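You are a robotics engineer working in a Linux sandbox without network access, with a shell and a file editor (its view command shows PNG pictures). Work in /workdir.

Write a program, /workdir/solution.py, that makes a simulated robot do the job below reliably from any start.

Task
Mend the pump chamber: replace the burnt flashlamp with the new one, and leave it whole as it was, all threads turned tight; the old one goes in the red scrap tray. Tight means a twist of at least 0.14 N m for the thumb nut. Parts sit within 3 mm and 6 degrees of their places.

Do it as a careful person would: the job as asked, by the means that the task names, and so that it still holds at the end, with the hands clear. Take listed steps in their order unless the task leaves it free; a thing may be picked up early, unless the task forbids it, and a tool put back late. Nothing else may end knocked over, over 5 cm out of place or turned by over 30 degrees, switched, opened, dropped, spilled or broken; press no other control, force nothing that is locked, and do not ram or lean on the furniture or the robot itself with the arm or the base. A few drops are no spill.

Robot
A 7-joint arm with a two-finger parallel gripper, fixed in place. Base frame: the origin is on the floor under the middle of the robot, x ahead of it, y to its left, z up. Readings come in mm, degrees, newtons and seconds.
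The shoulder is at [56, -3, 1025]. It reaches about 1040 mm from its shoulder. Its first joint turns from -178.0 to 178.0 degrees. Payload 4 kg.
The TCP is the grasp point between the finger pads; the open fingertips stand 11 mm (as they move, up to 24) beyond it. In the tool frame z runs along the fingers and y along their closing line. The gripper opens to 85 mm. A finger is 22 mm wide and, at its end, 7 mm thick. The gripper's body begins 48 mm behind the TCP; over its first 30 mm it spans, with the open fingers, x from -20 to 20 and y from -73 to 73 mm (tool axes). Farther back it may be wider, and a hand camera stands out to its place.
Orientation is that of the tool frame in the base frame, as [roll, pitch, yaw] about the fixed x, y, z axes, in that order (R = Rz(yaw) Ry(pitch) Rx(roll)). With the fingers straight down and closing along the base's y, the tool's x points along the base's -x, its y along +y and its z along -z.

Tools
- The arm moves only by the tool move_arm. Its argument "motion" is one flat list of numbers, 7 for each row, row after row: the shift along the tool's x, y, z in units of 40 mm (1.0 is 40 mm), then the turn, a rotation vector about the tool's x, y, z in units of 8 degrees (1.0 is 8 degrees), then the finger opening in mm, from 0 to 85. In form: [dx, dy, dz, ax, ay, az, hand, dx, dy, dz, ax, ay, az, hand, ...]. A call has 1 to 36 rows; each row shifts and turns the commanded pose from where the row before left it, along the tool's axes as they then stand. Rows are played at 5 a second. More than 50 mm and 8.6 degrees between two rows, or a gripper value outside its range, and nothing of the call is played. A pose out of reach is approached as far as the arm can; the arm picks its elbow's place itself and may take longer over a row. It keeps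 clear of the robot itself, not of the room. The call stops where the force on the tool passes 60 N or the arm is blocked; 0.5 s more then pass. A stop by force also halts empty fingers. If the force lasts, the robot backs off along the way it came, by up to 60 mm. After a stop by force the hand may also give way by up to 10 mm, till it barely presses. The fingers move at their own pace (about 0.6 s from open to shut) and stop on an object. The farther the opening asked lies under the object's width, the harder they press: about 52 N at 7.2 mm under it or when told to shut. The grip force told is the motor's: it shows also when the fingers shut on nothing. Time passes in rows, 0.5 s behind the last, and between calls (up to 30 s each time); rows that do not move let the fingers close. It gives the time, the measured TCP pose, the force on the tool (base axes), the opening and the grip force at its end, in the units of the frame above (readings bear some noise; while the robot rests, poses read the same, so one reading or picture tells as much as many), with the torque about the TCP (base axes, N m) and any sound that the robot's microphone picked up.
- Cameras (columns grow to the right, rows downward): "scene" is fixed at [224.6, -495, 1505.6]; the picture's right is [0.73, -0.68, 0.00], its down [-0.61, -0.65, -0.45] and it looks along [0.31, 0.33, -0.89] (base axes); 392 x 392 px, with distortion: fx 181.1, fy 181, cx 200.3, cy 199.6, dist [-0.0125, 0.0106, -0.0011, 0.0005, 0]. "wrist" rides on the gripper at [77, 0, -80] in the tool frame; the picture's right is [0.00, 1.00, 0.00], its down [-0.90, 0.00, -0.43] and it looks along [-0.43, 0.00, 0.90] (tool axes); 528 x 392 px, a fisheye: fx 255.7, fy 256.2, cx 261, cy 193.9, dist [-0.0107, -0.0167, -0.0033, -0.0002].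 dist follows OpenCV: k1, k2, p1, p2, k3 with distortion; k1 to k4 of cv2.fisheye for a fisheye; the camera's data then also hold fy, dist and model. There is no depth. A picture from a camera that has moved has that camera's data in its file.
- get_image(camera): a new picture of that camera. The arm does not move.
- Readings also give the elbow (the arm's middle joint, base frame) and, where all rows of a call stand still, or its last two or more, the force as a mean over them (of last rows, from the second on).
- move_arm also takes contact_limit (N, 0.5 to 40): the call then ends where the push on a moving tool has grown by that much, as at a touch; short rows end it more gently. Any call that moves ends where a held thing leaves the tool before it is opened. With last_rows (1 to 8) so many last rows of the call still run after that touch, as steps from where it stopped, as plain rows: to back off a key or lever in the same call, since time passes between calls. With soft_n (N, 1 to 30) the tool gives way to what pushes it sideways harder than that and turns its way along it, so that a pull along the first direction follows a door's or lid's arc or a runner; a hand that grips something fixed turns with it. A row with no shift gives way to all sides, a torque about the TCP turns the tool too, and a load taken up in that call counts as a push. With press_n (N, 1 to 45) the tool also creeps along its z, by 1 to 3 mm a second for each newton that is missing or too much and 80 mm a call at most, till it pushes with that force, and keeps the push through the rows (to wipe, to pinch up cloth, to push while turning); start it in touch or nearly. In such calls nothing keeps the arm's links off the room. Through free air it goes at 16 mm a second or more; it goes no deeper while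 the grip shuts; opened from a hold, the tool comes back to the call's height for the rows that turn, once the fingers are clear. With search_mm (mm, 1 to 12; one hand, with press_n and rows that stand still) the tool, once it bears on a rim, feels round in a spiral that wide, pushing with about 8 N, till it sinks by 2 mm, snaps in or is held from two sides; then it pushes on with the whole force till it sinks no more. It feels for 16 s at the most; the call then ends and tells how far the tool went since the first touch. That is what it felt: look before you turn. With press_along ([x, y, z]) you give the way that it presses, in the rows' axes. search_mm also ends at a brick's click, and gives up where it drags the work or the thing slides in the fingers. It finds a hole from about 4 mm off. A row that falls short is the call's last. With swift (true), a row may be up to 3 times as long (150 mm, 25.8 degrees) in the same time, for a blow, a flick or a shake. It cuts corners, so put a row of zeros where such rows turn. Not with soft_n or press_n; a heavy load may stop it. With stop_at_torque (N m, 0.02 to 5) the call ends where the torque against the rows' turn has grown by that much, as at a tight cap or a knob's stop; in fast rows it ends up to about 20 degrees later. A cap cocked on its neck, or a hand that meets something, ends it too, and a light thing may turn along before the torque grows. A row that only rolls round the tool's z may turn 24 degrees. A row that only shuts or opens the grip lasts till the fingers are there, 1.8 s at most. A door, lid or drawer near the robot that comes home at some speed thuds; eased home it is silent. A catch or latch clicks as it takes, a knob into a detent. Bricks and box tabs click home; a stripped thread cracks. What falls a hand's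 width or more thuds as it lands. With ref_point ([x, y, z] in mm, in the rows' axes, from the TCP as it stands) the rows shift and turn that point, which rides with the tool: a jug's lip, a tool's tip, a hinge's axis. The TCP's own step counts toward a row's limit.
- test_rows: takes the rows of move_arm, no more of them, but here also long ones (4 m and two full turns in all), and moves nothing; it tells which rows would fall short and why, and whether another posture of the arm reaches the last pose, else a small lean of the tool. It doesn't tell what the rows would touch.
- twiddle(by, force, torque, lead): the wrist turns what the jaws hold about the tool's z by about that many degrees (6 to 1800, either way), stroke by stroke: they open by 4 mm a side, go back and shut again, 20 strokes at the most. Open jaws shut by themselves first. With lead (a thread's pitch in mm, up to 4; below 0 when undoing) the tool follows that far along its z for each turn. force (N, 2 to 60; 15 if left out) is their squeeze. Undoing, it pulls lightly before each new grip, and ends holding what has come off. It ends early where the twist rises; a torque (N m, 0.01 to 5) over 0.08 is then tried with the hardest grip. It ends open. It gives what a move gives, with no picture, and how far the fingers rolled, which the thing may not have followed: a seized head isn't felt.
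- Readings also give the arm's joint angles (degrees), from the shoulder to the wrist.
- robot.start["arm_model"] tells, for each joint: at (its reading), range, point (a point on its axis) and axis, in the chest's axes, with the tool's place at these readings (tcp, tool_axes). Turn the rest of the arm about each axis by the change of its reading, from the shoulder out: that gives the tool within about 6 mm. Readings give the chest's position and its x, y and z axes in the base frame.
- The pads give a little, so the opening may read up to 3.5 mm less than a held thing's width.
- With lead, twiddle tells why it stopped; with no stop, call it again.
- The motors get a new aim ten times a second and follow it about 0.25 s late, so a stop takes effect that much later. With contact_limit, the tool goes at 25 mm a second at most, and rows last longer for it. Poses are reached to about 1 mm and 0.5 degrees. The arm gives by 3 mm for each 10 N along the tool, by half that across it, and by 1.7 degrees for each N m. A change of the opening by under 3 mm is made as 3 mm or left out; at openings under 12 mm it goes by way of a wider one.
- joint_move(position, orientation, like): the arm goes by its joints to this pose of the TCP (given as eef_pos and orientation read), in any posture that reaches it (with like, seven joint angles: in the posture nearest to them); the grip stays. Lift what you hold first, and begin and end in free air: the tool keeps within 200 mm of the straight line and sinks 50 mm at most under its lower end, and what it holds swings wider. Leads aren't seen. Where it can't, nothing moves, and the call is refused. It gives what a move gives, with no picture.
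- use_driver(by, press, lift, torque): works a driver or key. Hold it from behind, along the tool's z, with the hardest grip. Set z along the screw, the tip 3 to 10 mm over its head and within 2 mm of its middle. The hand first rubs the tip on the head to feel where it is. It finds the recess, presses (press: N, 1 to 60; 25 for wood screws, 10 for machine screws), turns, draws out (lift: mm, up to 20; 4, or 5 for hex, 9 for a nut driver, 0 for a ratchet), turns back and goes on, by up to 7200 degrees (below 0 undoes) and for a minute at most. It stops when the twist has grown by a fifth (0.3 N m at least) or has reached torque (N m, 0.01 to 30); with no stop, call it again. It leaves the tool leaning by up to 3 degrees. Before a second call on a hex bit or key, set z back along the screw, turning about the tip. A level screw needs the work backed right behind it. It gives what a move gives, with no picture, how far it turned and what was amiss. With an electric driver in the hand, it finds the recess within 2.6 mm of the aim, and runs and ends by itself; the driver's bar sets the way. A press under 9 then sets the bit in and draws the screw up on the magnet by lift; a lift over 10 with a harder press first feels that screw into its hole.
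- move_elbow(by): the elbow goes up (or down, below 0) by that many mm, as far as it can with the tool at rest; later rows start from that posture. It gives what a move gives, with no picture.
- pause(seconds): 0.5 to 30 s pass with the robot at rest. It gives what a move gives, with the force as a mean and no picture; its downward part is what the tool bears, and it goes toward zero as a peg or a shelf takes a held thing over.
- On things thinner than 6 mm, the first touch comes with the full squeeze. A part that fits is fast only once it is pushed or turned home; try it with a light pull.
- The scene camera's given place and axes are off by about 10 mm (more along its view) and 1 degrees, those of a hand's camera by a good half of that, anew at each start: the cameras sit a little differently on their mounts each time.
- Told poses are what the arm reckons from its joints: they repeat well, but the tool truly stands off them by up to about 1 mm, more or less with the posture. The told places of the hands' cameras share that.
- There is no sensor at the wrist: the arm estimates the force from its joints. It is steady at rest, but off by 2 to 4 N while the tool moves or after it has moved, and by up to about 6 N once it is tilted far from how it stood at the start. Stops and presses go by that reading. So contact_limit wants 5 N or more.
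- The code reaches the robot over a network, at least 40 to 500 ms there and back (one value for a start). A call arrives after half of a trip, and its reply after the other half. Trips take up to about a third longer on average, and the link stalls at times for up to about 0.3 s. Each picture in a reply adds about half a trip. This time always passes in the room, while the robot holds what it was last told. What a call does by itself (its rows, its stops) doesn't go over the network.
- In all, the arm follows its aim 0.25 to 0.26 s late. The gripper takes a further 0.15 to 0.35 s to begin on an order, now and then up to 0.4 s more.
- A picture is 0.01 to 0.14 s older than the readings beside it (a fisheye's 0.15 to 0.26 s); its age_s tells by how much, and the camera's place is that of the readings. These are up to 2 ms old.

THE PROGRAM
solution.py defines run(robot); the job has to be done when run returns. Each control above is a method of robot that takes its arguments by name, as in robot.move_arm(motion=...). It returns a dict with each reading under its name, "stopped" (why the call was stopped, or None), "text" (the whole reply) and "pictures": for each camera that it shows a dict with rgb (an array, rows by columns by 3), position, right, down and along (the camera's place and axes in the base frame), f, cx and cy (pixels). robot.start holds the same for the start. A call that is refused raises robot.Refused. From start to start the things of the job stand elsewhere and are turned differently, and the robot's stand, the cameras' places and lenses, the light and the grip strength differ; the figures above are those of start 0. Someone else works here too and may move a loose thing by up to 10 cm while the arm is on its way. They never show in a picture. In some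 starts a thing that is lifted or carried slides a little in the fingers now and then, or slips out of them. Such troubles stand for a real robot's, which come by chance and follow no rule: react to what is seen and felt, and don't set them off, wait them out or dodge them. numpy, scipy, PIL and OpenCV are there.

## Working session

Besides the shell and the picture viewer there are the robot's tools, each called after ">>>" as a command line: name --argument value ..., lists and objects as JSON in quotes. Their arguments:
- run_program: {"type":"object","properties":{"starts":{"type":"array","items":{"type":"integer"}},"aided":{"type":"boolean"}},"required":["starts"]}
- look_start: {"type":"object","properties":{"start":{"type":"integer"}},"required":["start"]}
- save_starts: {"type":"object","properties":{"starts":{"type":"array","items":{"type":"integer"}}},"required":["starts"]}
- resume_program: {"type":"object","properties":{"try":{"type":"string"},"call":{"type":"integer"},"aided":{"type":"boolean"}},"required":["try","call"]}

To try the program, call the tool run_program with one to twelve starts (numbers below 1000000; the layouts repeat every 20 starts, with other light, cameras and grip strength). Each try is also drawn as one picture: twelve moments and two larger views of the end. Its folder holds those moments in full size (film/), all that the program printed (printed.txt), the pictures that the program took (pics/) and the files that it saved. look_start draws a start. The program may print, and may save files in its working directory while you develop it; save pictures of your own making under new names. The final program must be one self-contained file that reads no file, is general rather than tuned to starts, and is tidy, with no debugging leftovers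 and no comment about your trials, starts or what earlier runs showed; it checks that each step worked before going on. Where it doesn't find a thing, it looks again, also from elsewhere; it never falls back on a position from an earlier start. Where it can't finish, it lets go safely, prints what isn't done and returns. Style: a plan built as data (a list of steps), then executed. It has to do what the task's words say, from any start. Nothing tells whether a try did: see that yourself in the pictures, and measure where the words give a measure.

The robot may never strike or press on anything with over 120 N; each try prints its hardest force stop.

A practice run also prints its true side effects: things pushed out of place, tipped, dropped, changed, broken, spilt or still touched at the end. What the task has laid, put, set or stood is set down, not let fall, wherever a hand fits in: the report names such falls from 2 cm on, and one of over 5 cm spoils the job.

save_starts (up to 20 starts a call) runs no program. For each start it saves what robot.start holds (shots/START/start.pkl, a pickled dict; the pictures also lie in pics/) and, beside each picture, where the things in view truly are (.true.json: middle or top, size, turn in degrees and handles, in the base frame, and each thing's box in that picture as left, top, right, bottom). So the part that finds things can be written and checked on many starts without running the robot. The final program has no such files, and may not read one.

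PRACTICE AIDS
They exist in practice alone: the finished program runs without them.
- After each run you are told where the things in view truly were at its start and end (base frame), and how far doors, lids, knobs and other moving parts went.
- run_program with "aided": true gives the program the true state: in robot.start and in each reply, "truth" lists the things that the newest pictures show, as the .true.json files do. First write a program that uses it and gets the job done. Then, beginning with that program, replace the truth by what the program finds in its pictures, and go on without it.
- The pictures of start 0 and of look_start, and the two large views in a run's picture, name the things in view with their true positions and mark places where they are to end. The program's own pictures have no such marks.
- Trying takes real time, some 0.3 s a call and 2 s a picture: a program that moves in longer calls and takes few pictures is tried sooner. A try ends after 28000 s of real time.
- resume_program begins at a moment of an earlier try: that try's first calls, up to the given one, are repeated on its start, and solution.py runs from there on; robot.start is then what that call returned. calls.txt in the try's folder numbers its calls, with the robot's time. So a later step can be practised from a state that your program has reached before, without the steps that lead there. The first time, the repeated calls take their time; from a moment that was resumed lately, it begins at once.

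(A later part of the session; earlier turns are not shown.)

```bash
cd /workdir; cat dev/head.py; sed -n 1,330p dev/job.py
```

```text
"""Replaces the flashlamp of a pump chamber.

The hand camera is first calibrated on the chamber itself. Each thing is then found by laying its outline on the
pictures, the chamber is taken apart and put together again in the order of PLAN, and each step is checked by sight,
touch or sound, and tried afresh if it went wrong. Lengths are in mm, angles in degrees, forces in N.
"""
import functools
import itertools
import re
from dataclasses import dataclass, replace
from typing import Callable



# ---------------------------------------------------------------------------------------------------- the things


@dataclass(frozen=True, eq=False)
class Grasp:
    """A way to hold a part."""

    pose: Pose              # the tool, in the part's axes
    width: float            # the part's width between the fingers
    opening: float          # the fingers' opening to go round it
    squeeze: float          # the opening asked to hold it
    depth: float            # how far the hand has to back off to be clear of it
    plain: bool = False     # the grasp from above by which the part is taken out and put in
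    risk: float = 0         # how much less sure it is than a deep, square grasp with wide fingers


@dataclass(frozen=True, eq=False)
class Kind:
    """A sort of thing. Its axes lie in its middle: x along it, z up. The fingers close along its y."""

    size: tuple
    solids: list
    colour: Callable        # how much a colour is its own
    grip: float = 0         # the TCP's height over its middle
    opening: float = 0
    squeeze: float = 0
    entry: float = 0        # how far over its seat it is clear of the chamber
    gate: float = 0         # how far over its seat the fit becomes close
    carry: float = 0        # how far over the bench it is kept while it is carried, beyond the usual gap
    waist: float = 0        # how far along its z it is held when it has fallen over
    fallen: list = None     # its solids when it has fallen over, if it needs others then
    hollow: Solid = None    # a space within them that gives the fingers no hold
    round_about: int = None  # the axis about which it is round

    def sigma(self, *values):
        """How far a pose may be off along and about each axis; turns that change nothing are left out."""
        sigma = np.array(values, float)
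        if self.round_about is not None:
            sigma[3 + self.round_about] = 0
        return sigma

    def level_sigma(self, pose, shift, angle):
        """The same for a thing that can only have slid and turned on what bears it."""
        upward = pose.R[2] ** 2
        return self.sigma(*(shift + (0.3 - shift) * upward), *(angle * upward.round(2)))

    def alike(self, pose, other):
        """Whether the thing looks about the same in two poses."""
        along, _, up = (pose.R * other.R).sum(0)
        return np.linalg.norm(pose.p - other.p) < 8 and up > 0.95 and (self.round_about == 2 or abs(along) > 0.97)

    def laid_flat(self, pose, level):
        """A pose tipped onto the nearest face and set on a level."""
        axes = pose.squared_to(UP).R
        return Pose([*pose.p[:2], level + np.abs(axes[2]) @ self.size / 2], axes)

    def plain_grasp(self, angle=0, along=0):
        return Grasp(Pose([along, 0, self.grip], yawed(angle) @ DOWN), self.size[1], self.opening, self.squeeze,
                     self.size[2] / 2 + 36 - self.grip, plain=True, risk=abs(along) / 40)


def lamp_kind(glass, caps, colour):
    solids = [rod(10, -55, 55, glass, 0), rod(12, -77, -55, caps, 0), rod(12, 55, 77, caps, 0)]
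    return Kind((154, 12, 12), solids, colour,
                grip=20, opening=28, squeeze=6, entry=18, gate=6, carry=20, round_about=0)


LABEL = box(85, 28, (24.2, 24.3), YELLOW)
NUT = Kind((22, 22, 21), [rod(20.6, -2.3, 10.2, GOLD), rod(12.4, -10.5, -2.3, GOLD), rod(6.2, 10.3, 10.4, DARK),
                          rod(6.2, -10.7, -10.6, DARK)], any_of(GOLD.mask, glare),
           grip=16.5, opening=36, squeeze=10, entry=18, gate=16, waist=3, round_about=2)
COVER = Kind((216, 57, 48), [box(216, 56.8, (23.9, 24), BLUE), LABEL], any_of(BLUE.mask, YELLOW.mask),
             grip=18, opening=72, squeeze=45, entry=72, gate=23,
             fallen=[box(216, 56.8, 48, BLUE), LABEL], hollow=box(180, 50, (-25, 21)))
HOOD = Kind((96, 40, 40), channel(95.1, 38.8, 39.1, 3.3, 2.1, GOLD), any_of(GOLD.mask, glare),
            grip=23, opening=52, squeeze=30, entry=42, gate=6)
CLIP = Kind((18, 32, 28), channel(17.2, 31.4, 27.6, 4.3, 11.5, COPPER), any_of(COPPER.mask, glare),
            grip=21, opening=44, squeeze=20, entry=20, gate=12)
NEW_LAMP = lamp_kind(GLASS, STEEL, lambda rgb: ramp(rgb.min(-1), 40, 170))
OLD_LAMP = lamp_kind(SOOT, SOOT, sooty)
TRAY = Kind((200, 90, 22), [box(199, 89, 22, RED)], RED.mask)
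LAMPS = (NEW_LAMP, OLD_LAMP)

# The chamber's axes lie in the middle of its shut cover: x along it, y toward the robot.
PARTS = {
    "left nut": (NUT, (99, 0, 34.5)),
    "right nut": (NUT, (-99, 0, 34.5)),
    "cover": (COVER, (0, 0, 0)),
    "hood": (HOOD, (0, 0, -4)),
    "left clip": (CLIP, (65, 0, 4)),
    "right clip": (CLIP, (-65, 0, 4)),
    "burnt lamp": (OLD_LAMP, (0, 0, 0)),
    "new lamp": (NEW_LAMP, (0, 0, 0)),
}
SHUT_CHAMBER = COVER.solids + [rod(22, 24, 45, centre=(x, 0)) for x in (-99, 99)]

# What stands in the way, as x, y, length, width and top: in the axes of the chamber, of the tray and of the new lamp.
FIXTURES = [
    (0, 0, 227, 68, -24), (0, 0, 278, 50, -39), (0, -44, 76, 20, -32), (0, 0, 110, 24, -9),     # base, feet, pipes, bed
    (68.5, 0, 28, 24, 5), (-68.5, 0, 28, 24, 5), (99, 0, 7, 7, 47), (-99, 0, 7, 7, 47),         # holders, studs
    (-180, -110, 16, 16, 56), (-20, -165, 180, 160, 2), (-250, -350, 900, 400, 56),             # post, glasses, optics
]
TRAY_WALLS = [(0, 0, 200, 90, -7), (97, 0, 6, 90, 11), (-97, 0, 6, 90, 11), (0, 42, 200, 6, 11), (0, -42, 200, 6, 11)]
LAMP_REST = [(0, 0, 172, 52, -19), (70, 0, 28, 26, 4), (-70, 0, 28, 26, 4)]
BENCH_LEVEL = -49.5                     # the bench top, in the chamber's axes
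BENCH = ((-470, 125), (-10, 186))       # the stretch of it on which parts are set aside
TRAY_FLOOR, REST_HEIGHT = 4, 19.5       # how far over the bench a lamp lies in the tray and on its rest
THREAD_LENGTH, THREAD_PITCH, NUT_TORQUE = 6, 1, 0.3
TRAVEL_HEIGHT = 112                     # over the bench, for the lowest point of the empty hand
TRAVEL_GAP = 10                         # between hand or load and what they pass over
LANES = (60, 85, 110)                   # how far in front of the chamber a load may be taken past it
SEEN = 0.42                             # the share of an outline that proves a thing to be there

# Places over the chamber from which the camera is calibrated: position, roll from the chamber's x, lean.
CALIBRATION_VIEWS = [
    ((0, 70, 150), 90, (0, 20, 0)), ((0, 20, 140), 45, (0, 0, 0)), ((30, 0, 105), 0, (0, 0, 0)),
    ((0, 40, 105), 90, (0, 0, 0)), ((-30, 0, 105), 180, (0, 0, 0)), ((-20, 0, 100), 90, (25, 10, 0)),
    ((20, 0, 100), 90, (-25, 10, 0)), ((0, 70, 85), 90, (0, 35, 0)),
]
WORKING_VIEWS = [((x, 0, 92), 0, (0, 0, 0)) for x in (99, 20, -60)]

# Where a part is tried when it bears on something short of its seat: the way its fit is closest, and the other way.
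NUDGES = [(0, 0), (0, 0), (0.6, 0), (-0.6, 0), (0, 0.9), (0, -0.9), (1.2, 0), (-1.2, 0), (0.7, 0.9), (-0.7, -0.9),
          (0.7, -0.9), (-0.7, 0.9), (1.8, 0), (-1.8, 0), (0, 1.8), (0, -1.8)]


@dataclass(eq=False)
class Part:
    name: str
    kind: Kind
    seat: Pose = None       # its place in the chamber
    pose: Pose = None       # where it was last seen or set down
    home: Pose = None       # where it belongs when it is not in the chamber, if it has such a place
    lost: bool = False      # it is not at pose, only somewhere near
    handled: bool = False   # it has been in the fingers
    misses: tuple = ()      # the tool poses in which the fingers have failed to take it since it was last held

    @property
    def in_chamber(self):
        return np.linalg.norm((self.pose.p - self.seat.p)[:2]) < 10 and self.pose.tilt < 15

    @property
    def solids(self):
        return self.kind.fallen if self.kind.fallen and self.pose.tilt > 10 else self.kind.solids

    def doubt(self, grasp, pose):
        """How much a grasp of the part in a pose is like those that have failed."""
        steps = [miss.step_to(pose @ grasp.pose) / [8, 8, 8, 15, 15, 15] for miss in self.misses]
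        return sum(6 * np.exp(-step @ step) for step in steps)


class Trouble(Exception):
    """A step did not go as meant and has to be tried afresh."""


class Dropped(Trouble):
    """The held part has left the fingers."""


# ------------------------------------------------------------------------------------------------------- the arm

SHOULDER = np.array([60.0, 0.0, 1025.0])
UPPER_ARM, FOREARM, WRIST_BEHIND_TCP, WRIST_REACH = 420, 314, 310, 720
SURVEY_LEAN = (0, 25, 0)                # points the hand camera straight down


def hand_axes(roll, lean=(0, 0, 0)):
    return yawed(roll) @ DOWN @ turn(lean)


def bearing(position):
    x, y, _ = np.moveaxis(position - SHOULDER, -1, 0)
    return np.degrees(np.arctan2(y, x))


def roll_and_lean(tool, near):
    """A tool pose's roll, counted within half a turn of near, and its lean from straight down."""
    roll = (np.degrees(np.arctan2(-tool.R[0, 1], tool.R[1, 1])) - near + 180) % 360 + near - 180
    return np.r_[roll, Rotation.from_matrix(hand_axes(roll).T @ tool.R).as_rotvec(degrees=True)]


def overreach(tool):
    """How far a tool pose would have to come toward the robot to be within reach."""
    wrist = tool.p - WRIST_BEHIND_TCP * tool.R[:, 2] - SHOULDER
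    return np.hypot(wrist[..., 0], wrist[..., 1]) - np.sqrt(np.maximum(WRIST_REACH ** 2 - wrist[..., 2] ** 2, 0))


def within_reach(tool):
    wrist = tool.place([0, 0, -WRIST_BEHIND_TCP])
    return Pose(tool.p - yawed(bearing(wrist))[:, 0] * max(overreach(tool), 0), tool.R)


def comes_easily(tool):
    """Whether the arm comes down to a leaning tool pose with its elbow up and no joint near its end."""
    wrist = tool.raised(100).p - WRIST_BEHIND_TCP * tool.R[:, 2] - SHOULDER
    span, heading = np.minimum(np.linalg.norm(wrist, axis=-1), WRIST_REACH), bearing(wrist + SHOULDER)
    sag = np.arccos(np.clip((FOREARM ** 2 + span ** 2 - UPPER_ARM ** 2) / (2 * FOREARM * span), -1, 1))
    pitch, toward = np.arcsin(wrist[..., 2] / span) - sag, np.radians(heading)
    forearm = np.stack([np.cos(pitch) * np.cos(toward), np.cos(pitch) * np.sin(toward), np.sin(pitch)], -1)
    roll = (roll_and_lean(tool, 0)[0] - heading) % 360
    return (span > 350) & (overreach(tool.raised(45)) < 0) & (forearm @ tool.R[:, 2] > -0.35) & (abs(roll - 180) < 140)


@functools.lru_cache
def hand_points(opening, sweep=0):
    """Points all over the fingers, knuckles, body, camera and wrist, as they come in along the tool by sweep."""
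    half, tip = opening / 2, fingertip(opening - 16)
    pieces = [((-11, 11), (s * (half - 8), s * (half + 9)), (-14, tip), 6) for s in (-1, 1)]
    pieces += [((-20, 20), (-half - 33, half + 33), (-42, -14), 10), ((-24, 24), (-75, 75), (-85, -42), 12),
               ((25, 105), (-28, 28), (-105, -55), 12), ((-46, 46), (-46, 46), (-350, -85), 16)]
    return np.vstack([skin((x, y, (back - sweep * (back < -14), front)), cell) for x, y, (back, front), cell in pieces])


class Arm:
    def __init__(self, robot):
        self.robot, self.reply = robot, robot.start
        self.opening = 85.0         # the opening asked of the fingers
        self.mount = np.zeros(6)    # how the camera sits off its told place
        self.snaps = 0              # how many clips have been heard to snap

    @property
    def tool(self):
        axes = Rotation.from_euler("xyz", self.reply["orientation"], degrees=True).as_matrix()
        return Pose(self.reply["eef_pos"], axes)

    @property
    def width(self):
        return self.reply["grip_width"]

    @property
    def twisted(self):
        """Whether many turns of the hand have wound the shoulder round toward the end of its range."""
        first, _, third = self.reply["joint angles"][:3]
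        return abs(first) > 100 or abs(third) > 115

    def call(self, control, **arguments):
        """Runs one control and gives why it stopped ("" if it ran to its end)."""
        try:
            self.reply = getattr(self.robot, control)(**arguments)
        except self.robot.Refused as refusal:
            raise Trouble(f"the robot refused a move: {refusal}")
        self.snaps += any(line.startswith("heard") and "snap" in line for line in self.reply["text"].splitlines())
        stopped = self.reply["stopped"] or ""
        if "left the tool" in stopped:
            raise Dropped("it slipped out of the fingers")
        return stopped

    def look(self):
        picture = self.robot.get_image(camera="wrist")["pictures"]["wrist"]
        return Shot(picture, self.mount, self.tool, self.width)

    def play(self, rows, **options):
        """Plays rows of six with the opening asked. Tells whether a contact limit ended them."""
        for first in range(0, len(rows), 36):
            motion = [float(value) for row in rows[first:first + 36] for value in (*row, self.opening)]
            stopped = self.call("move_arm", motion=motion, **options)
            if "as much as was asked" in stopped:
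                return True
            if stopped:
                raise Trouble(f"the arm was {stopped}")
        return False

    def swing_to(self, position):
        """Goes by the joints, with the shoulder unwound, to where the camera looks straight down beside a position."""
        heading = float(bearing(np.array(position)))
        axes = Rotation.from_matrix(hand_axes(180 + heading, SURVEY_LEAN)).as_euler("xyz", degrees=True)
        self.call("joint_move", position=position, orientation=axes.tolist(), like=[heading, 0, 0, 70, 0, 80, 0])

    def line_to(self, goal, step, via=()):
        """The poses along straight moves. A large roll is made upright, and the way that the last joint allows."""
        tool = self.tool
        start = roll_and_lean(tool, 180 + bearing(tool.p) + self.reply["joint angles"][6])
        places, turns = [tool.p, *via, goal.p], [start, roll_and_lean(goal, start[0])]
        if abs(turns[1][0] - start[0]) > 20:
            end = roll_and_lean(goal, 180 + bearing(goal.p))
            turns = [start, start * [1, 0, 0, 0], end * [1, 0, 0, 0], end]
        count = 1 + int(np.ceil(max(run_along(places)[-1] / step, run_along(turns)[-1] / 8, 1)))
        return [Pose(position, hand_axes(angles[0], angles[1:]))
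                for position, angles in zip(spread_along(places, count), spread_along(turns, count))]

    def follow(self, poses, **options):
        rows = [a.step_to(b) / [40, 40, 40, 8, 8, 8] for a, b in zip(poses, poses[1:])]
        return self.play(rows + [np.zeros(6)], **options)

    def is_at(self, goal):
        return np.linalg.norm(self.tool.p - goal.p) < 4

    def go(self, goal, step=35.0, **options):
        """Moves straight to a tool pose, by step mm a row. Tells whether a contact limit stopped it short."""
        for _ in range(3):
            if self.follow(self.line_to(goal, step), **options):
                return True
            if self.is_at(goal):
                return False
        raise Trouble("a place is out of reach")

    def line_up(self, goal):
        """Repeats the last bit of a move until the tool stands closely on the goal."""
        for _ in range(3):
            if np.linalg.norm((self.tool.p - goal.p)[:2]) > 0.35:
                self.go(goal)

    def sink(self, depth, force):
        """Goes slowly straight down. Tells whether it touched with that force."""
        row = np.r_[self.tool.R.T @ [0, 0, -2 / 40], 0, 0, 0]
        return self.play([row] * int(np.ceil(depth / 2)) + [np.zeros(6)], contact_limit=force)

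    def drag(self, shifts, force):
        """Goes through small level shifts while it bears down with a force."""
        rows = [np.r_[self.tool.R.T @ shift / 40, 0, 0, 0] for shift in shifts]
        self.play([np.zeros(6)] * 3 + rows + [np.zeros(6)], press_n=force)

    def set_fingers(self, opening):
        self.opening = opening
        self.play([np.zeros(6)])

    def twiddle(self, **arguments):
        """Turns the thing between the fingers. Gives why that stopped and how far the fingers rolled."""
        stopped = self.call("twiddle", **arguments)
        rolled = re.search(r"fingers rolled: (-?[\d.]+)", self.reply["text"])
        return stopped, abs(float(rolled.group(1))) if rolled else 0.0


# --------------------------------------------------------------------------------------------- room on the bench


class Block:
    """An upright box about a pose (or about many places at once), from low to high over the pose's middle."""
```

```bash
cd /workdir; sed -n 330,760p dev/job.py
```

```text
    """An upright box about a pose (or about many places at once), from low to high over the pose's middle."""

    def __init__(self, pose, length, width, low, high=1000.0, shift=0.0):
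        self.axes = yawed(pose.yaw)[:2, :2].T
        self.centre = pose.p[..., :2] + shift * self.axes[0]
        self.half = np.array([length, width]) / 2
        self.low, self.high = pose.p[..., 2].min() + low, pose.p[..., 2].max() + high

    def gap(self, other):
        if self.low >= other.high or other.low >= self.high:
            return np.inf
        axes = np.vstack([self.axes, other.axes])
        spans = np.abs(axes @ self.axes.T) @ self.half + np.abs(axes @ other.axes.T) @ other.half
        return (np.abs((self.centre - other.centre) @ axes.T) - spans).max(-1)


class Relief:
    """A map of how high things stand on the bench, each widened by a margin."""

    CELL, CELLS = 2, 900

    def __init__(self, blocks, margin, centre, floor):
        self.corner = centre[:2] - self.CELL * self.CELLS / 2
        self.heights = np.full((self.CELLS, self.CELLS), floor, np.float32)
        for block in sorted(blocks, key=lambda block: block.high):
            corners = block.centre + ([[1, 1], [1, -1], [-1, -1], [-1, 1]] * (block.half + margin)) @ block.axes
            cv2.fillConvexPoly(self.heights, self.cells(corners), float(max(block.high, floor)))

    def cells(self, points):
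        return ((points[..., :2] - self.corner) / self.CELL + 0.5).astype(np.int32)

    def headroom(self, points):
        """How far a set of points (or each of many sets) could sink."""
        cells = self.cells(points).clip(0, self.CELLS - 1)
        return (points[..., 2] - self.heights[cells[..., 1], cells[..., 0]]).min(-1)


class Room:
    """Tells how hemmed in the hand is among blocks that stand on a floor."""

    CRAMPED, BLOCKED = 1.5, 4       # beyond these the hand would come close to something, or touch it

    def __init__(self, blocks, centre, floor):
        self.floor = floor
        self.tight, self.near, self.wide = [Relief(blocks, margin, centre, floor) for margin in (1.5, 5, 14)]

    def crowding(self, tool, opening):
        """A cost for coming in along the tool to a pose (or to each of many places) with the fingers so wide."""
        hand = hand_points(opening, sweep=80) @ tool.R.T
        hand = tool.p[..., None, :] + hand[hand[:, 2] < max(self.floor + TRAVEL_HEIGHT - tool.p[..., 2].min(), 0)]
        return (3 * np.maximum(0.5 - self.tight.headroom(hand), 0) + 0.08 * np.clip(2 - self.near.headroom(hand), 0, 20)
                + 0.03 * np.clip(4 - self.wide.headroom(hand), 0, 30))


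def body_block(kind, pose):
    """The upright box round a thing, however it lies."""
    x, y, _ = pose.R[:, np.abs(pose.R[2]).round(1).argmin()]
    level = Pose(pose.p, yawed(np.degrees(np.arctan2(y, x))))
    length, width, height = np.abs(level.R.T @ pose.R) @ kind.size
    return Block(level, length, width, -height / 2, height / 2)


@functools.lru_cache
def body_points(kind, cell=10):
    return skin([(-extent / 2, extent / 2) for extent in kind.size], cell)


def hand_blocks(kind, pose):
    """The room that the open hand takes round a part: fingertips, knuckles, body and camera."""
    return [Block(pose, 24, kind.opening + 26, kind.grip - 24), Block(pose, 40, kind.opening + 66, kind.grip + 14),
            Block(pose, 48, 150, kind.grip + 42), Block(pose, 80, 56, kind.grip + 55, shift=-65)]


def sight_block(kind, pose):
    """The room that has to be free for the camera to see a part's near end."""
    return Block(pose, 30, kind.size[1], 12 - kind.size[2] / 2, shift=-kind.size[0] / 2 - 10)


def least_gap(blocks, others):
    return functools.reduce(np.minimum, (block.gap(other) for block in blocks for other in others), 100.0)


# ------------------------------------------------------------------------------------ freeing and righting a part


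@functools.lru_cache
def walled_points(kind, axis):
    """A point for each 2 square mm of a part's middle plane that has a wall to be gripped on either side."""
    half, across = np.array(kind.size) / 2, np.eye(3)[axis]
    points = lattice([(-extent, extent) for extent in (half - 1) * (1 - across)], 1.4).reshape(-1, 3)
    walls = np.array([points + side * (half - 2) * across for side in (1, -1)])
    walled = np.any([solid.holds(walls) for solid in kind.fallen or kind.solids], 0)
    if kind.hollow:
        walled &= ~kind.hollow.holds(walls)
    return points[walled.all(0)]


def gives_hold(kind, tool, axis):
    """How many square mm of a part's walls the pads have in a tool pose; none if the hand itself would hit it."""
    size = np.array(kind.size)
    hand = hand_points(size[axis] + 16)
    if (np.abs(tool.place(hand[hand[:, 2] <= -14])) < size / 2).all(1).any():
        return 0
    x, _, z = tool.local(walled_points(kind, axis)).T
    return 2 * np.sum((np.abs(x) < 10) & (z > -13) & (z < fingertip(size[axis]) - 2))


@functools.lru_cache
def square_grasps(kind):
    """The ways to hold a part squarely across two of its faces, with the fingertips at its middle."""
    size, grasps = np.array(kind.size), []
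    holds = (0, size[0] / 2 - 20, 20 - size[0] / 2) if size[0] > 60 else (0,)
    for axis, side, angle, hold in itertools.product(np.flatnonzero(size < 60), (1, -1), range(0, 360, 15), holds):
        across, width = side * np.eye(3)[axis], size[axis]
        toward = turn(angle * across) @ np.roll(across, 1)
        middle = np.array([hold, 0, kind.waist]) * (across == 0)
        tool = Pose(middle - fingertip(width) * toward, np.column_stack([np.cross(across, toward), across, toward]))
        area = gives_hold(kind, tool, axis)
        if area >= 30:
            grasps.append(Grasp(tool, width, width + 16, width - 12, depth=46, risk=40 / area))
    return grasps


def best_slide(part, room, blocks, chamber, cell=4, cells=30):
    """The tool pose on top of a part and the shifts that slide it well away from all else, if that gains room."""
    shifts = lattice([(-cell * cells, cell * cells)] * 2 + [(0, 0)], cell)[:, :, 0] @ chamber.R.T
    places, start = Pose(part.pose.p + shifts, part.pose.R), (cells, cells)
    gap = least_gap([body_block(part.kind, places)], blocks)
    outward = (chamber.local(places.p)[..., :2] - np.max(BENCH, 1) + 25).max(-1)
    passable = (gap > min(gap[start], 2) - 1) & (outward < max(outward[start], 0) + 1)
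    height = body_block(part.kind, part.pose).high - part.pose.p[2] + fingertip(0)
    best, most = None, 4
    for roll in (90, 180, 270, 0):
        tool = Pose(places.p + height * UP, hand_axes(chamber.yaw + roll))
        crowding = np.where(passable & comes_easily(tool), room.crowding(tool, 0), np.inf)
        toll = np.where(crowding < Room.BLOCKED, 0.3 + crowding / 10 + 0.3 * (gap < 3), np.inf)
        cost = np.where(shifts.any(-1), np.inf, toll)
        for _ in range(cells):
            cost = np.minimum(cost, ndimage.minimum_filter(cost, 3) + toll)
        gain = np.minimum(gap, 36) - gap[start] - cost - np.linalg.norm(shifts, axis=-1) / 50
        if gain.max() > most:
            way = [np.unravel_index(gain.argmax(), gain.shape)]
            while way[0] != start:
                around = itertools.product(*[(i, max(i - 1, 0), min(i + 1, 2 * cells)) for i in way[0]])
                way.insert(0, min(around, key=cost.__getitem__))
            best, most = (Pose(tool.p[start], tool.R), np.diff([shifts[at] for at in way], axis=0)), gain.max()
    return best


class Righting:
    """The cheapest series of grasps and places on the bench by which a part comes to stand upright and free."""

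    def __init__(self, part, room, blocks, chamber):
        kind, grasps = part.kind, square_grasps(part.kind)
        self.part, self.room, self.ways = part, room, []    # each way to lie, with all the spots that are free for it
        spots = lattice([np.add(span, (25, -25)) for span in BENCH] + [(0, 0)], 17)[::2].reshape(-1, 3)
        spots = chamber.place(spots)
        for yaw, quarter in itertools.product((0, 30, 60), QUARTER_TURNS):
            lying = kind.laid_flat(Pose(chamber.p, yawed(chamber.yaw + yaw) @ quarter), room.floor)
            way = Pose(np.c_[spots[:, :2], np.full(len(spots), lying.p[2])], lying.R)
            body = chamber.local(way.p[:, None] + body_points(kind) @ way.R.T)[..., :2]
            on_bench = (np.abs(body - np.mean(BENCH, 1)) < np.ptp(BENCH, axis=1) / 2 + 5).all((1, 2))
            free = on_bench & (least_gap([body_block(kind, way)], blocks) > 14)
            self.ways += [Pose(way.p[free], way.R)] * int(free.any())
        self.places = [Pose(position, way.R) for way in self.ways for position in way.p]
        efforts = np.array([self.efforts(grasp) for grasp in grasps])
        from_above = [grasp.pose.R[2, 2] < -0.99 and abs(grasp.pose.R[1, 1]) > 0.99 and abs(grasp.pose.p[0]) < 1
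                      for grasp in grasps]
        self.to_go = np.where([place.tilt < 1 for place in self.places], efforts[from_above].min(0), np.inf)
        for _ in range(4):
            self.after_grasp = (efforts + self.to_go).min(1)
            self.to_go = np.minimum(self.to_go, (efforts + self.after_grasp[:, None]).min(0))

    def effort(self, grasp, pose):
        """How hard a grasp is to take or give up with the part in a pose (or in each of many places)."""
        tool = Pose(pose.p + pose.R @ grasp.pose.p, pose.R @ grasp.pose.R)
        camera_rise, slant, downward = tool.R[2] * [1, 1, -1]
        lever = np.linalg.norm((pose.R @ grasp.pose.place([0, 0, fingertip(grasp.width)]))[:2])
        if downward < -0.01 or camera_rise < -0.6 or abs(slant) > 0.72 or lever > 32:
            return np.full(tool.p.shape[:-1], np.inf)
        effort = 2 - downward + 2 * abs(slant) + lever / 60 + grasp.risk + self.room.crowding(tool, grasp.opening)
        return np.where(comes_easily(tool), effort, np.inf)

    def efforts(self, grasp):
        return np.concatenate([self.effort(grasp, way) for way in self.ways])

    def first_grasp(self):
        """The grasp to begin with; the fingers open less wide if room is short."""
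        part = self.part
        cost, grasp = min(((self.effort(grasp, part.pose) + part.doubt(grasp, part.pose) + after, grasp)
                           for wide, after in zip(square_grasps(part.kind), self.after_grasp)
                           for grasp in (wide, replace(wide, opening=wide.width + 8, risk=wide.risk + 0.8))),
                          key=lambda option: option[0])
        if np.isinf(cost):
            raise Trouble(f"the {part.name} lies where the hand cannot take it")
        return grasp

    def place_for(self, grasp):
        """Where and how to set down the part that is held by a grasp."""
        cost = self.efforts(grasp) + self.to_go
        cost += [np.linalg.norm(place.p - self.part.pose.p) / 500 for place in self.places]
        if np.isinf(cost.min()):
            raise Trouble(f"there is no room to turn the {self.part.name} over")
        return self.places[cost.argmin()]


# ------------------------------------------------------------------------------------------------------- the job


class Job:
    def __init__(self, robot):
        self.arm = Arm(robot)
        self.parts = {name: Part(name, kind) for name, (kind, _) in PARTS.items()}
        self.chamber = self.tray = self.bench = None
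        self.held = self.grasp = None       # the part in the fingers, and how it was taken
        self.in_hand = None                 # its pose in the tool's axes
        self.bad_spots = []
        self.rng = np.random.default_rng(0)

    # Getting about

    def raised_clear(self, way, points, relief):
        """The poses of a move, raised so that some points that ride with the tool pass over a relief."""
        straight = np.array([pose.p[2] for pose in way])
        needed = straight - [relief.headroom(pose.place(points)) for pose in way] + TRAVEL_GAP
        kept = [0, -1] if self.held else slice(None)
        needed[kept] = np.maximum(needed, straight)[kept]
        rows_apart = np.abs(np.subtract.outer(range(len(way)), range(len(way))))
        heights = (needed - 25 * np.maximum(rows_apart - 1, 0)).max(1)
        return [within_reach(pose.raised(rise)) for pose, rise in zip(way, heights - straight)]

    def way_to(self, goal):
        """The poses of a move over all that stands between. A load goes the lowest way, so that it cannot fall far."""
        if not self.held:
            return self.raised_clear(self.arm.line_to(goal, 35), np.vstack([hand_points(85), hand_points(20)]),
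                                     self.relief(15, None, TRAVEL_HEIGHT - TRAVEL_GAP))
        load, relief = self.in_hand.place(body_points(self.held.kind)), self.relief(15, self.held, self.held.kind.carry)
        ends = self.chamber.local([self.arm.tool.p, goal.p])
        detours = [()] + [self.chamber.place(ends * [1, 0, 1] + [0, lane, 0]) for lane in LANES]
        ways = [self.raised_clear(self.arm.line_to(goal, 15, via), np.vstack([hand_points(self.grasp.opening), load]),
                                  relief) for via in detours]
        return min(ways, key=lambda way: sum(1600 + (pose.place(load)[:, 2].min() - self.bench) ** 2 for pose in way))

    def unwind(self):
        """Lifts the hand high and takes it to a plain posture, for when a joint has come near its end."""
        roll, *_ = roll_and_lean(self.arm.tool, 0)
        high = within_reach(Pose([*self.arm.tool.p[:2], self.bench + 280], hand_axes(roll)))
        self.arm.follow(self.arm.line_to(high, 20))
        if self.arm.tool.p[2] > self.bench + 200:
            self.arm.swing_to((SHOULDER + yawed(bearing(high.p)) @ [480, 0, high.p[2] - SHOULDER[2]]).tolist())

    def cross_to(self, goal):
        """Brings the tool over a pose, as low as the way there allows."""
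        for tries in range(4):
            if tries == 2 or self.arm.twisted and not self.held:
                self.unwind()
            way = self.way_to(goal)
            if not self.arm.is_at(way[0]):
                self.arm.follow(self.arm.line_to(way[0], 15 if self.held else 35))
            if self.arm.is_at(way[0]):
                self.arm.follow([self.arm.tool] + way[1:])
                if self.arm.is_at(way[-1]):
                    return
        raise Trouble("a place is out of reach")

    def travel(self, goal, opening=None):
        """Takes the empty hand up, across and down to a pose; the fingers are set before the way down."""
        tool = self.arm.tool
        if np.linalg.norm((goal.p - tool.p)[:2]) > 15 or np.linalg.norm(tool.step_to(goal)[3:]) > 10:
            self.cross_to(goal)
        if opening is not None and opening != self.arm.opening:
            self.arm.set_fingers(opening)
        if not self.arm.is_at(goal):
            self.arm.go(goal)

    def tool_for(self, pose, height=0):
        """The tool pose that puts the held part so far over a pose."""
        return (pose @ self.in_hand.inverse()).raised(height)

    # Looking

    def look_from(self, tool):
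        """Takes a picture from a tool pose, or from as much higher as there is room."""
        room = self.relief(25, self.held).headroom(within_reach(tool).place(hand_points(85)))
        tool = within_reach(tool.raised(max(20 - room, 0)))
        if self.held:
            self.cross_to(tool)
        else:
            self.travel(tool, 85)
        return self.arm.look()

    def view_from_above(self, place, height):
        distance = np.clip(np.hypot(*(place - SHOULDER)[:2]) - 60, 250, None)
        position = SHOULDER * [1, 1, 0] + yawed(bearing(place)) @ [distance, 0, self.bench + height]
        return self.look_from(Pose(position, hand_axes(180 + bearing(place), SURVEY_LEAN)))

    def survey(self, centre, radius):
        """Yields pictures of the bench round a place, each from another side."""
        for side in ((0.4, 0, 0), (-0.4, 0, 0), (0, 0.5, 0), (0, -0.5, 0), (-0.9, 0, 0), (0.9, 0, 0)):
            yield self.view_from_above(centre + radius * self.chamber.R @ side, 130 + 0.4 * radius)

    def views_round(self, place):
        """Close pictures of a place from four sides."""
        rolls = [bearing(place) + roll for roll in (45, 135, 225, 315)]
        position = np.array([*place[:2], max(self.bench + 136, place[2] + 80)])
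        return [self.look_from(Pose(position - 35 * yawed(roll)[:, 0], hand_axes(roll))) for roll in rolls]

    def settled(self, part, pose):
        """A seen pose, made exact if the part lies about flat on the bench, in the tray, in its seat or at its home."""
        level = self.bench + TRAY_FLOOR * self.over_tray(pose.p)
        for place in (part.seat, part.home):
            if place and np.linalg.norm(place.p - pose.p) < 12:
                level = place.p[2] - part.kind.size[2] / 2
        flat = part.kind.laid_flat(pose, level)
        step = pose.step_to(flat)
        return flat if np.linalg.norm(step[:3]) < 3.5 and np.linalg.norm(step[3:]) < 6 else pose

    def over_tray(self, points):
        return (np.abs(self.tray.local(points)[..., :2]) < np.array(TRAY.size[:2]) / 2).all()

    def gone_from(self, shot, part):
        """How much of a part's top a shot should show, yet shows in another colour."""
        points = part.pose.place(0.8 * body_points(part.kind, 5))
        top = points[points[:, 2] > part.pose.p[2]]
        rays = top[:, None] + np.linspace(0.02, 0.6, 40)[:, None] * (shot.camera.p - top)[:, None]
        in_view = shot.shows(top) & (self.relief(0, part).headroom(rays) > 0)
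        return np.mean(in_view & (part.kind.colour(shot.sample(shot.project(top)[None]))[0] < 0.3))

    def take_stock(self, shots, part):
        """Follows the parts that were set aside near one, as they may have been pushed or moved since."""
        for other in self.parts.values():
            near = np.linalg.norm(other.pose.p - part.pose.p) < 120 + other.kind.size[0] / 2
            if near and not (other is part or other.kind in LAMPS or other.in_chamber):
                pose, share = fit(shots, other.solids, other.pose, other.kind.level_sigma(other.pose, 5, 5))
                if share > SEEN:
                    other.pose = self.settled(other, pose)
                elif share < 0.3 and np.mean([self.gone_from(shot, other) for shot in shots]) > 0.17:
                    other.lost = True

    def find_level(self, kind, centre, radius, levels, loose=False):
        """Seeks a lamp or the tray round centre from more and more sides. A loose one may lie aslant."""
        length, width, height = kind.size
        sigma, shots = kind.sigma(8, 8, 8, 6, 6, 8) if loose else kind.sigma(8, 8, 0.5, 0, 0, 8), []
        for shot in self.survey(centre, radius):
            shots = shots[-1:] + [shot]
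            if len(shots) > 1:
                guesses = seek(shots, (length, width, height / 5), kind.colour, centre, radius, levels)
                fits = [fit(shots, kind.solids, guess, sigma) for guess in guesses]
                pose, share = max(fits, key=lambda found: found[1], default=(None, 0))
                if share > SEEN + 0.05:
                    return pose
        return None

    def guesses(self, part, shots, centre, radius):
        """Rough poses round centre at which the shots show a part's colour where no other part accounts for it."""
        kind, span = part.kind, radius + np.linalg.norm(part.kind.size) / 2
        grid = lattice([centre[0] + [-span, span], centre[1] + [-span, span],
                        (self.bench, self.bench + max(130, kind.size[0] + 15))],
                       np.clip(span / 35, 2, min(kind.size) / 4.5))
        filled = carve(shots, kind.colour, grid)
        for other in self.parts.values():
            if other is not part and other.kind not in LAMPS:
                filled[(np.abs(other.pose.local(grid)) < np.array(other.kind.size) / 2 + 3).all(-1)] = 0
        return tumble(grid, filled, kind.fallen or kind.solids, self.rng)

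    def identify(self, part, shots, place):
        """The pose, any way up, in which close shots show a part near a place; None if they show it in none."""
        kind, solids, size = part.kind, part.kind.fallen or part.kind.solids, np.array(part.kind.size)
        corners, tried, found = np.vstack([solid.points for solid in solids]), [], []

        def weigh(guess):
            if not any(kind.alike(guess, other) for other in tried):
                tried.append(guess)
                pose, share = fit(shots, solids, guess, kind.sigma(4, 4, 4, 10, 10, 10))
                sunk = pose.place(corners)[:, 2].min() < self.bench - 2.5
                found.append((evidence(shots, solids, pose) * (0.3 if sunk else 0.9), share, pose))
                flat = kind.laid_flat(pose, self.bench)
                pose, share = fit(shots, solids, flat, kind.level_sigma(flat, 4, 8), (6, 3, 1.5))
                found.append((evidence(shots, solids, pose), share, pose))

        for guess in [part.pose] + self.guesses(part, shots, place, 20):
            if len(tried) < 9:
                weigh(guess)
        best = max(found, key=lambda entry: entry[0])[2]
        for quarter in QUARTER_TURNS:
            if np.abs(np.abs(quarter) @ size - size).max() < 15:
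                weigh(Pose(best.p, best.R @ quarter))
        score, share, pose = max(found, key=lambda entry: entry[0])
        others = [other for other in self.parts.values() if other is not part and other.kind is kind]
        mistaken = any(np.linalg.norm(pose.p - other.pose.p) < 12 for other in others)
        return pose if share > SEEN and score > 50 and not mistaken else None

    def find_loose(self, part):
        """Seeks a part that may have fallen over, first where it was and then all over the bench."""
        centre = part.pose.p
        near = self.views_round(centre)
        self.take_stock(near, part)
        for radius in (100, 300):
            shots, places = near if radius < 200 else list(itertools.islice(self.survey(centre, radius), 4)), []
            for guess in self.guesses(part, shots, centre, radius):
                if len(places) < 3 and all(np.linalg.norm(guess.p - p) > 15 + max(part.kind.size) / 2 for p in places):
                    places.append(guess.p)
                    close = near if np.linalg.norm((guess.p - centre)[:2]) < 30 else self.views_round(guess.p)
                    pose = self.identify(part, close, guess.p)
                    if pose:
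                        return pose
        return None

    def search(self, part):
        """Finds a part anew that is not where or as it was."""
        kind = part.kind
        if kind in LAMPS:
            heights = np.arange(self.bench + kind.size[2] / 2, part.seat.p[2] + kind.entry + 8, 10)
            pose = (self.find_level(kind, part.pose.p, 140, heights, loose=True)
                    or self.find_level(kind, part.pose.p, 300, heights, loose=True))
        else:
            pose = self.find_loose(part)
        if not pose:
            raise Trouble(f"the {part.name} is nowhere to be seen")
        if kind.round_about == 2:
            across = pose.local(pose.p + (np.cross(UP, pose.R[:, 2]) if 10 < pose.tilt < 170 else part.seat.R[:, 1]))
            pose = pose.nudged([0, 0, 0, 0, 0, np.degrees(np.arctan2(-across[0], across[1]))])
        elif pose.R[:, 0] @ part.seat.R[:, 0] < 0:
            pose = pose.nudged([0, 0, 0, 0, 0, 180])
        part.pose, part.lost = self.settled(part, pose), False

    def confirm(self, part, reaches=(8, 4, 2, 1.5), neighbours=False):
        """Takes a picture, tells whether the part is about where it is thought to be, and refines that place.

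        Less of it has to show if it was doubted before and then found again.
        """
```

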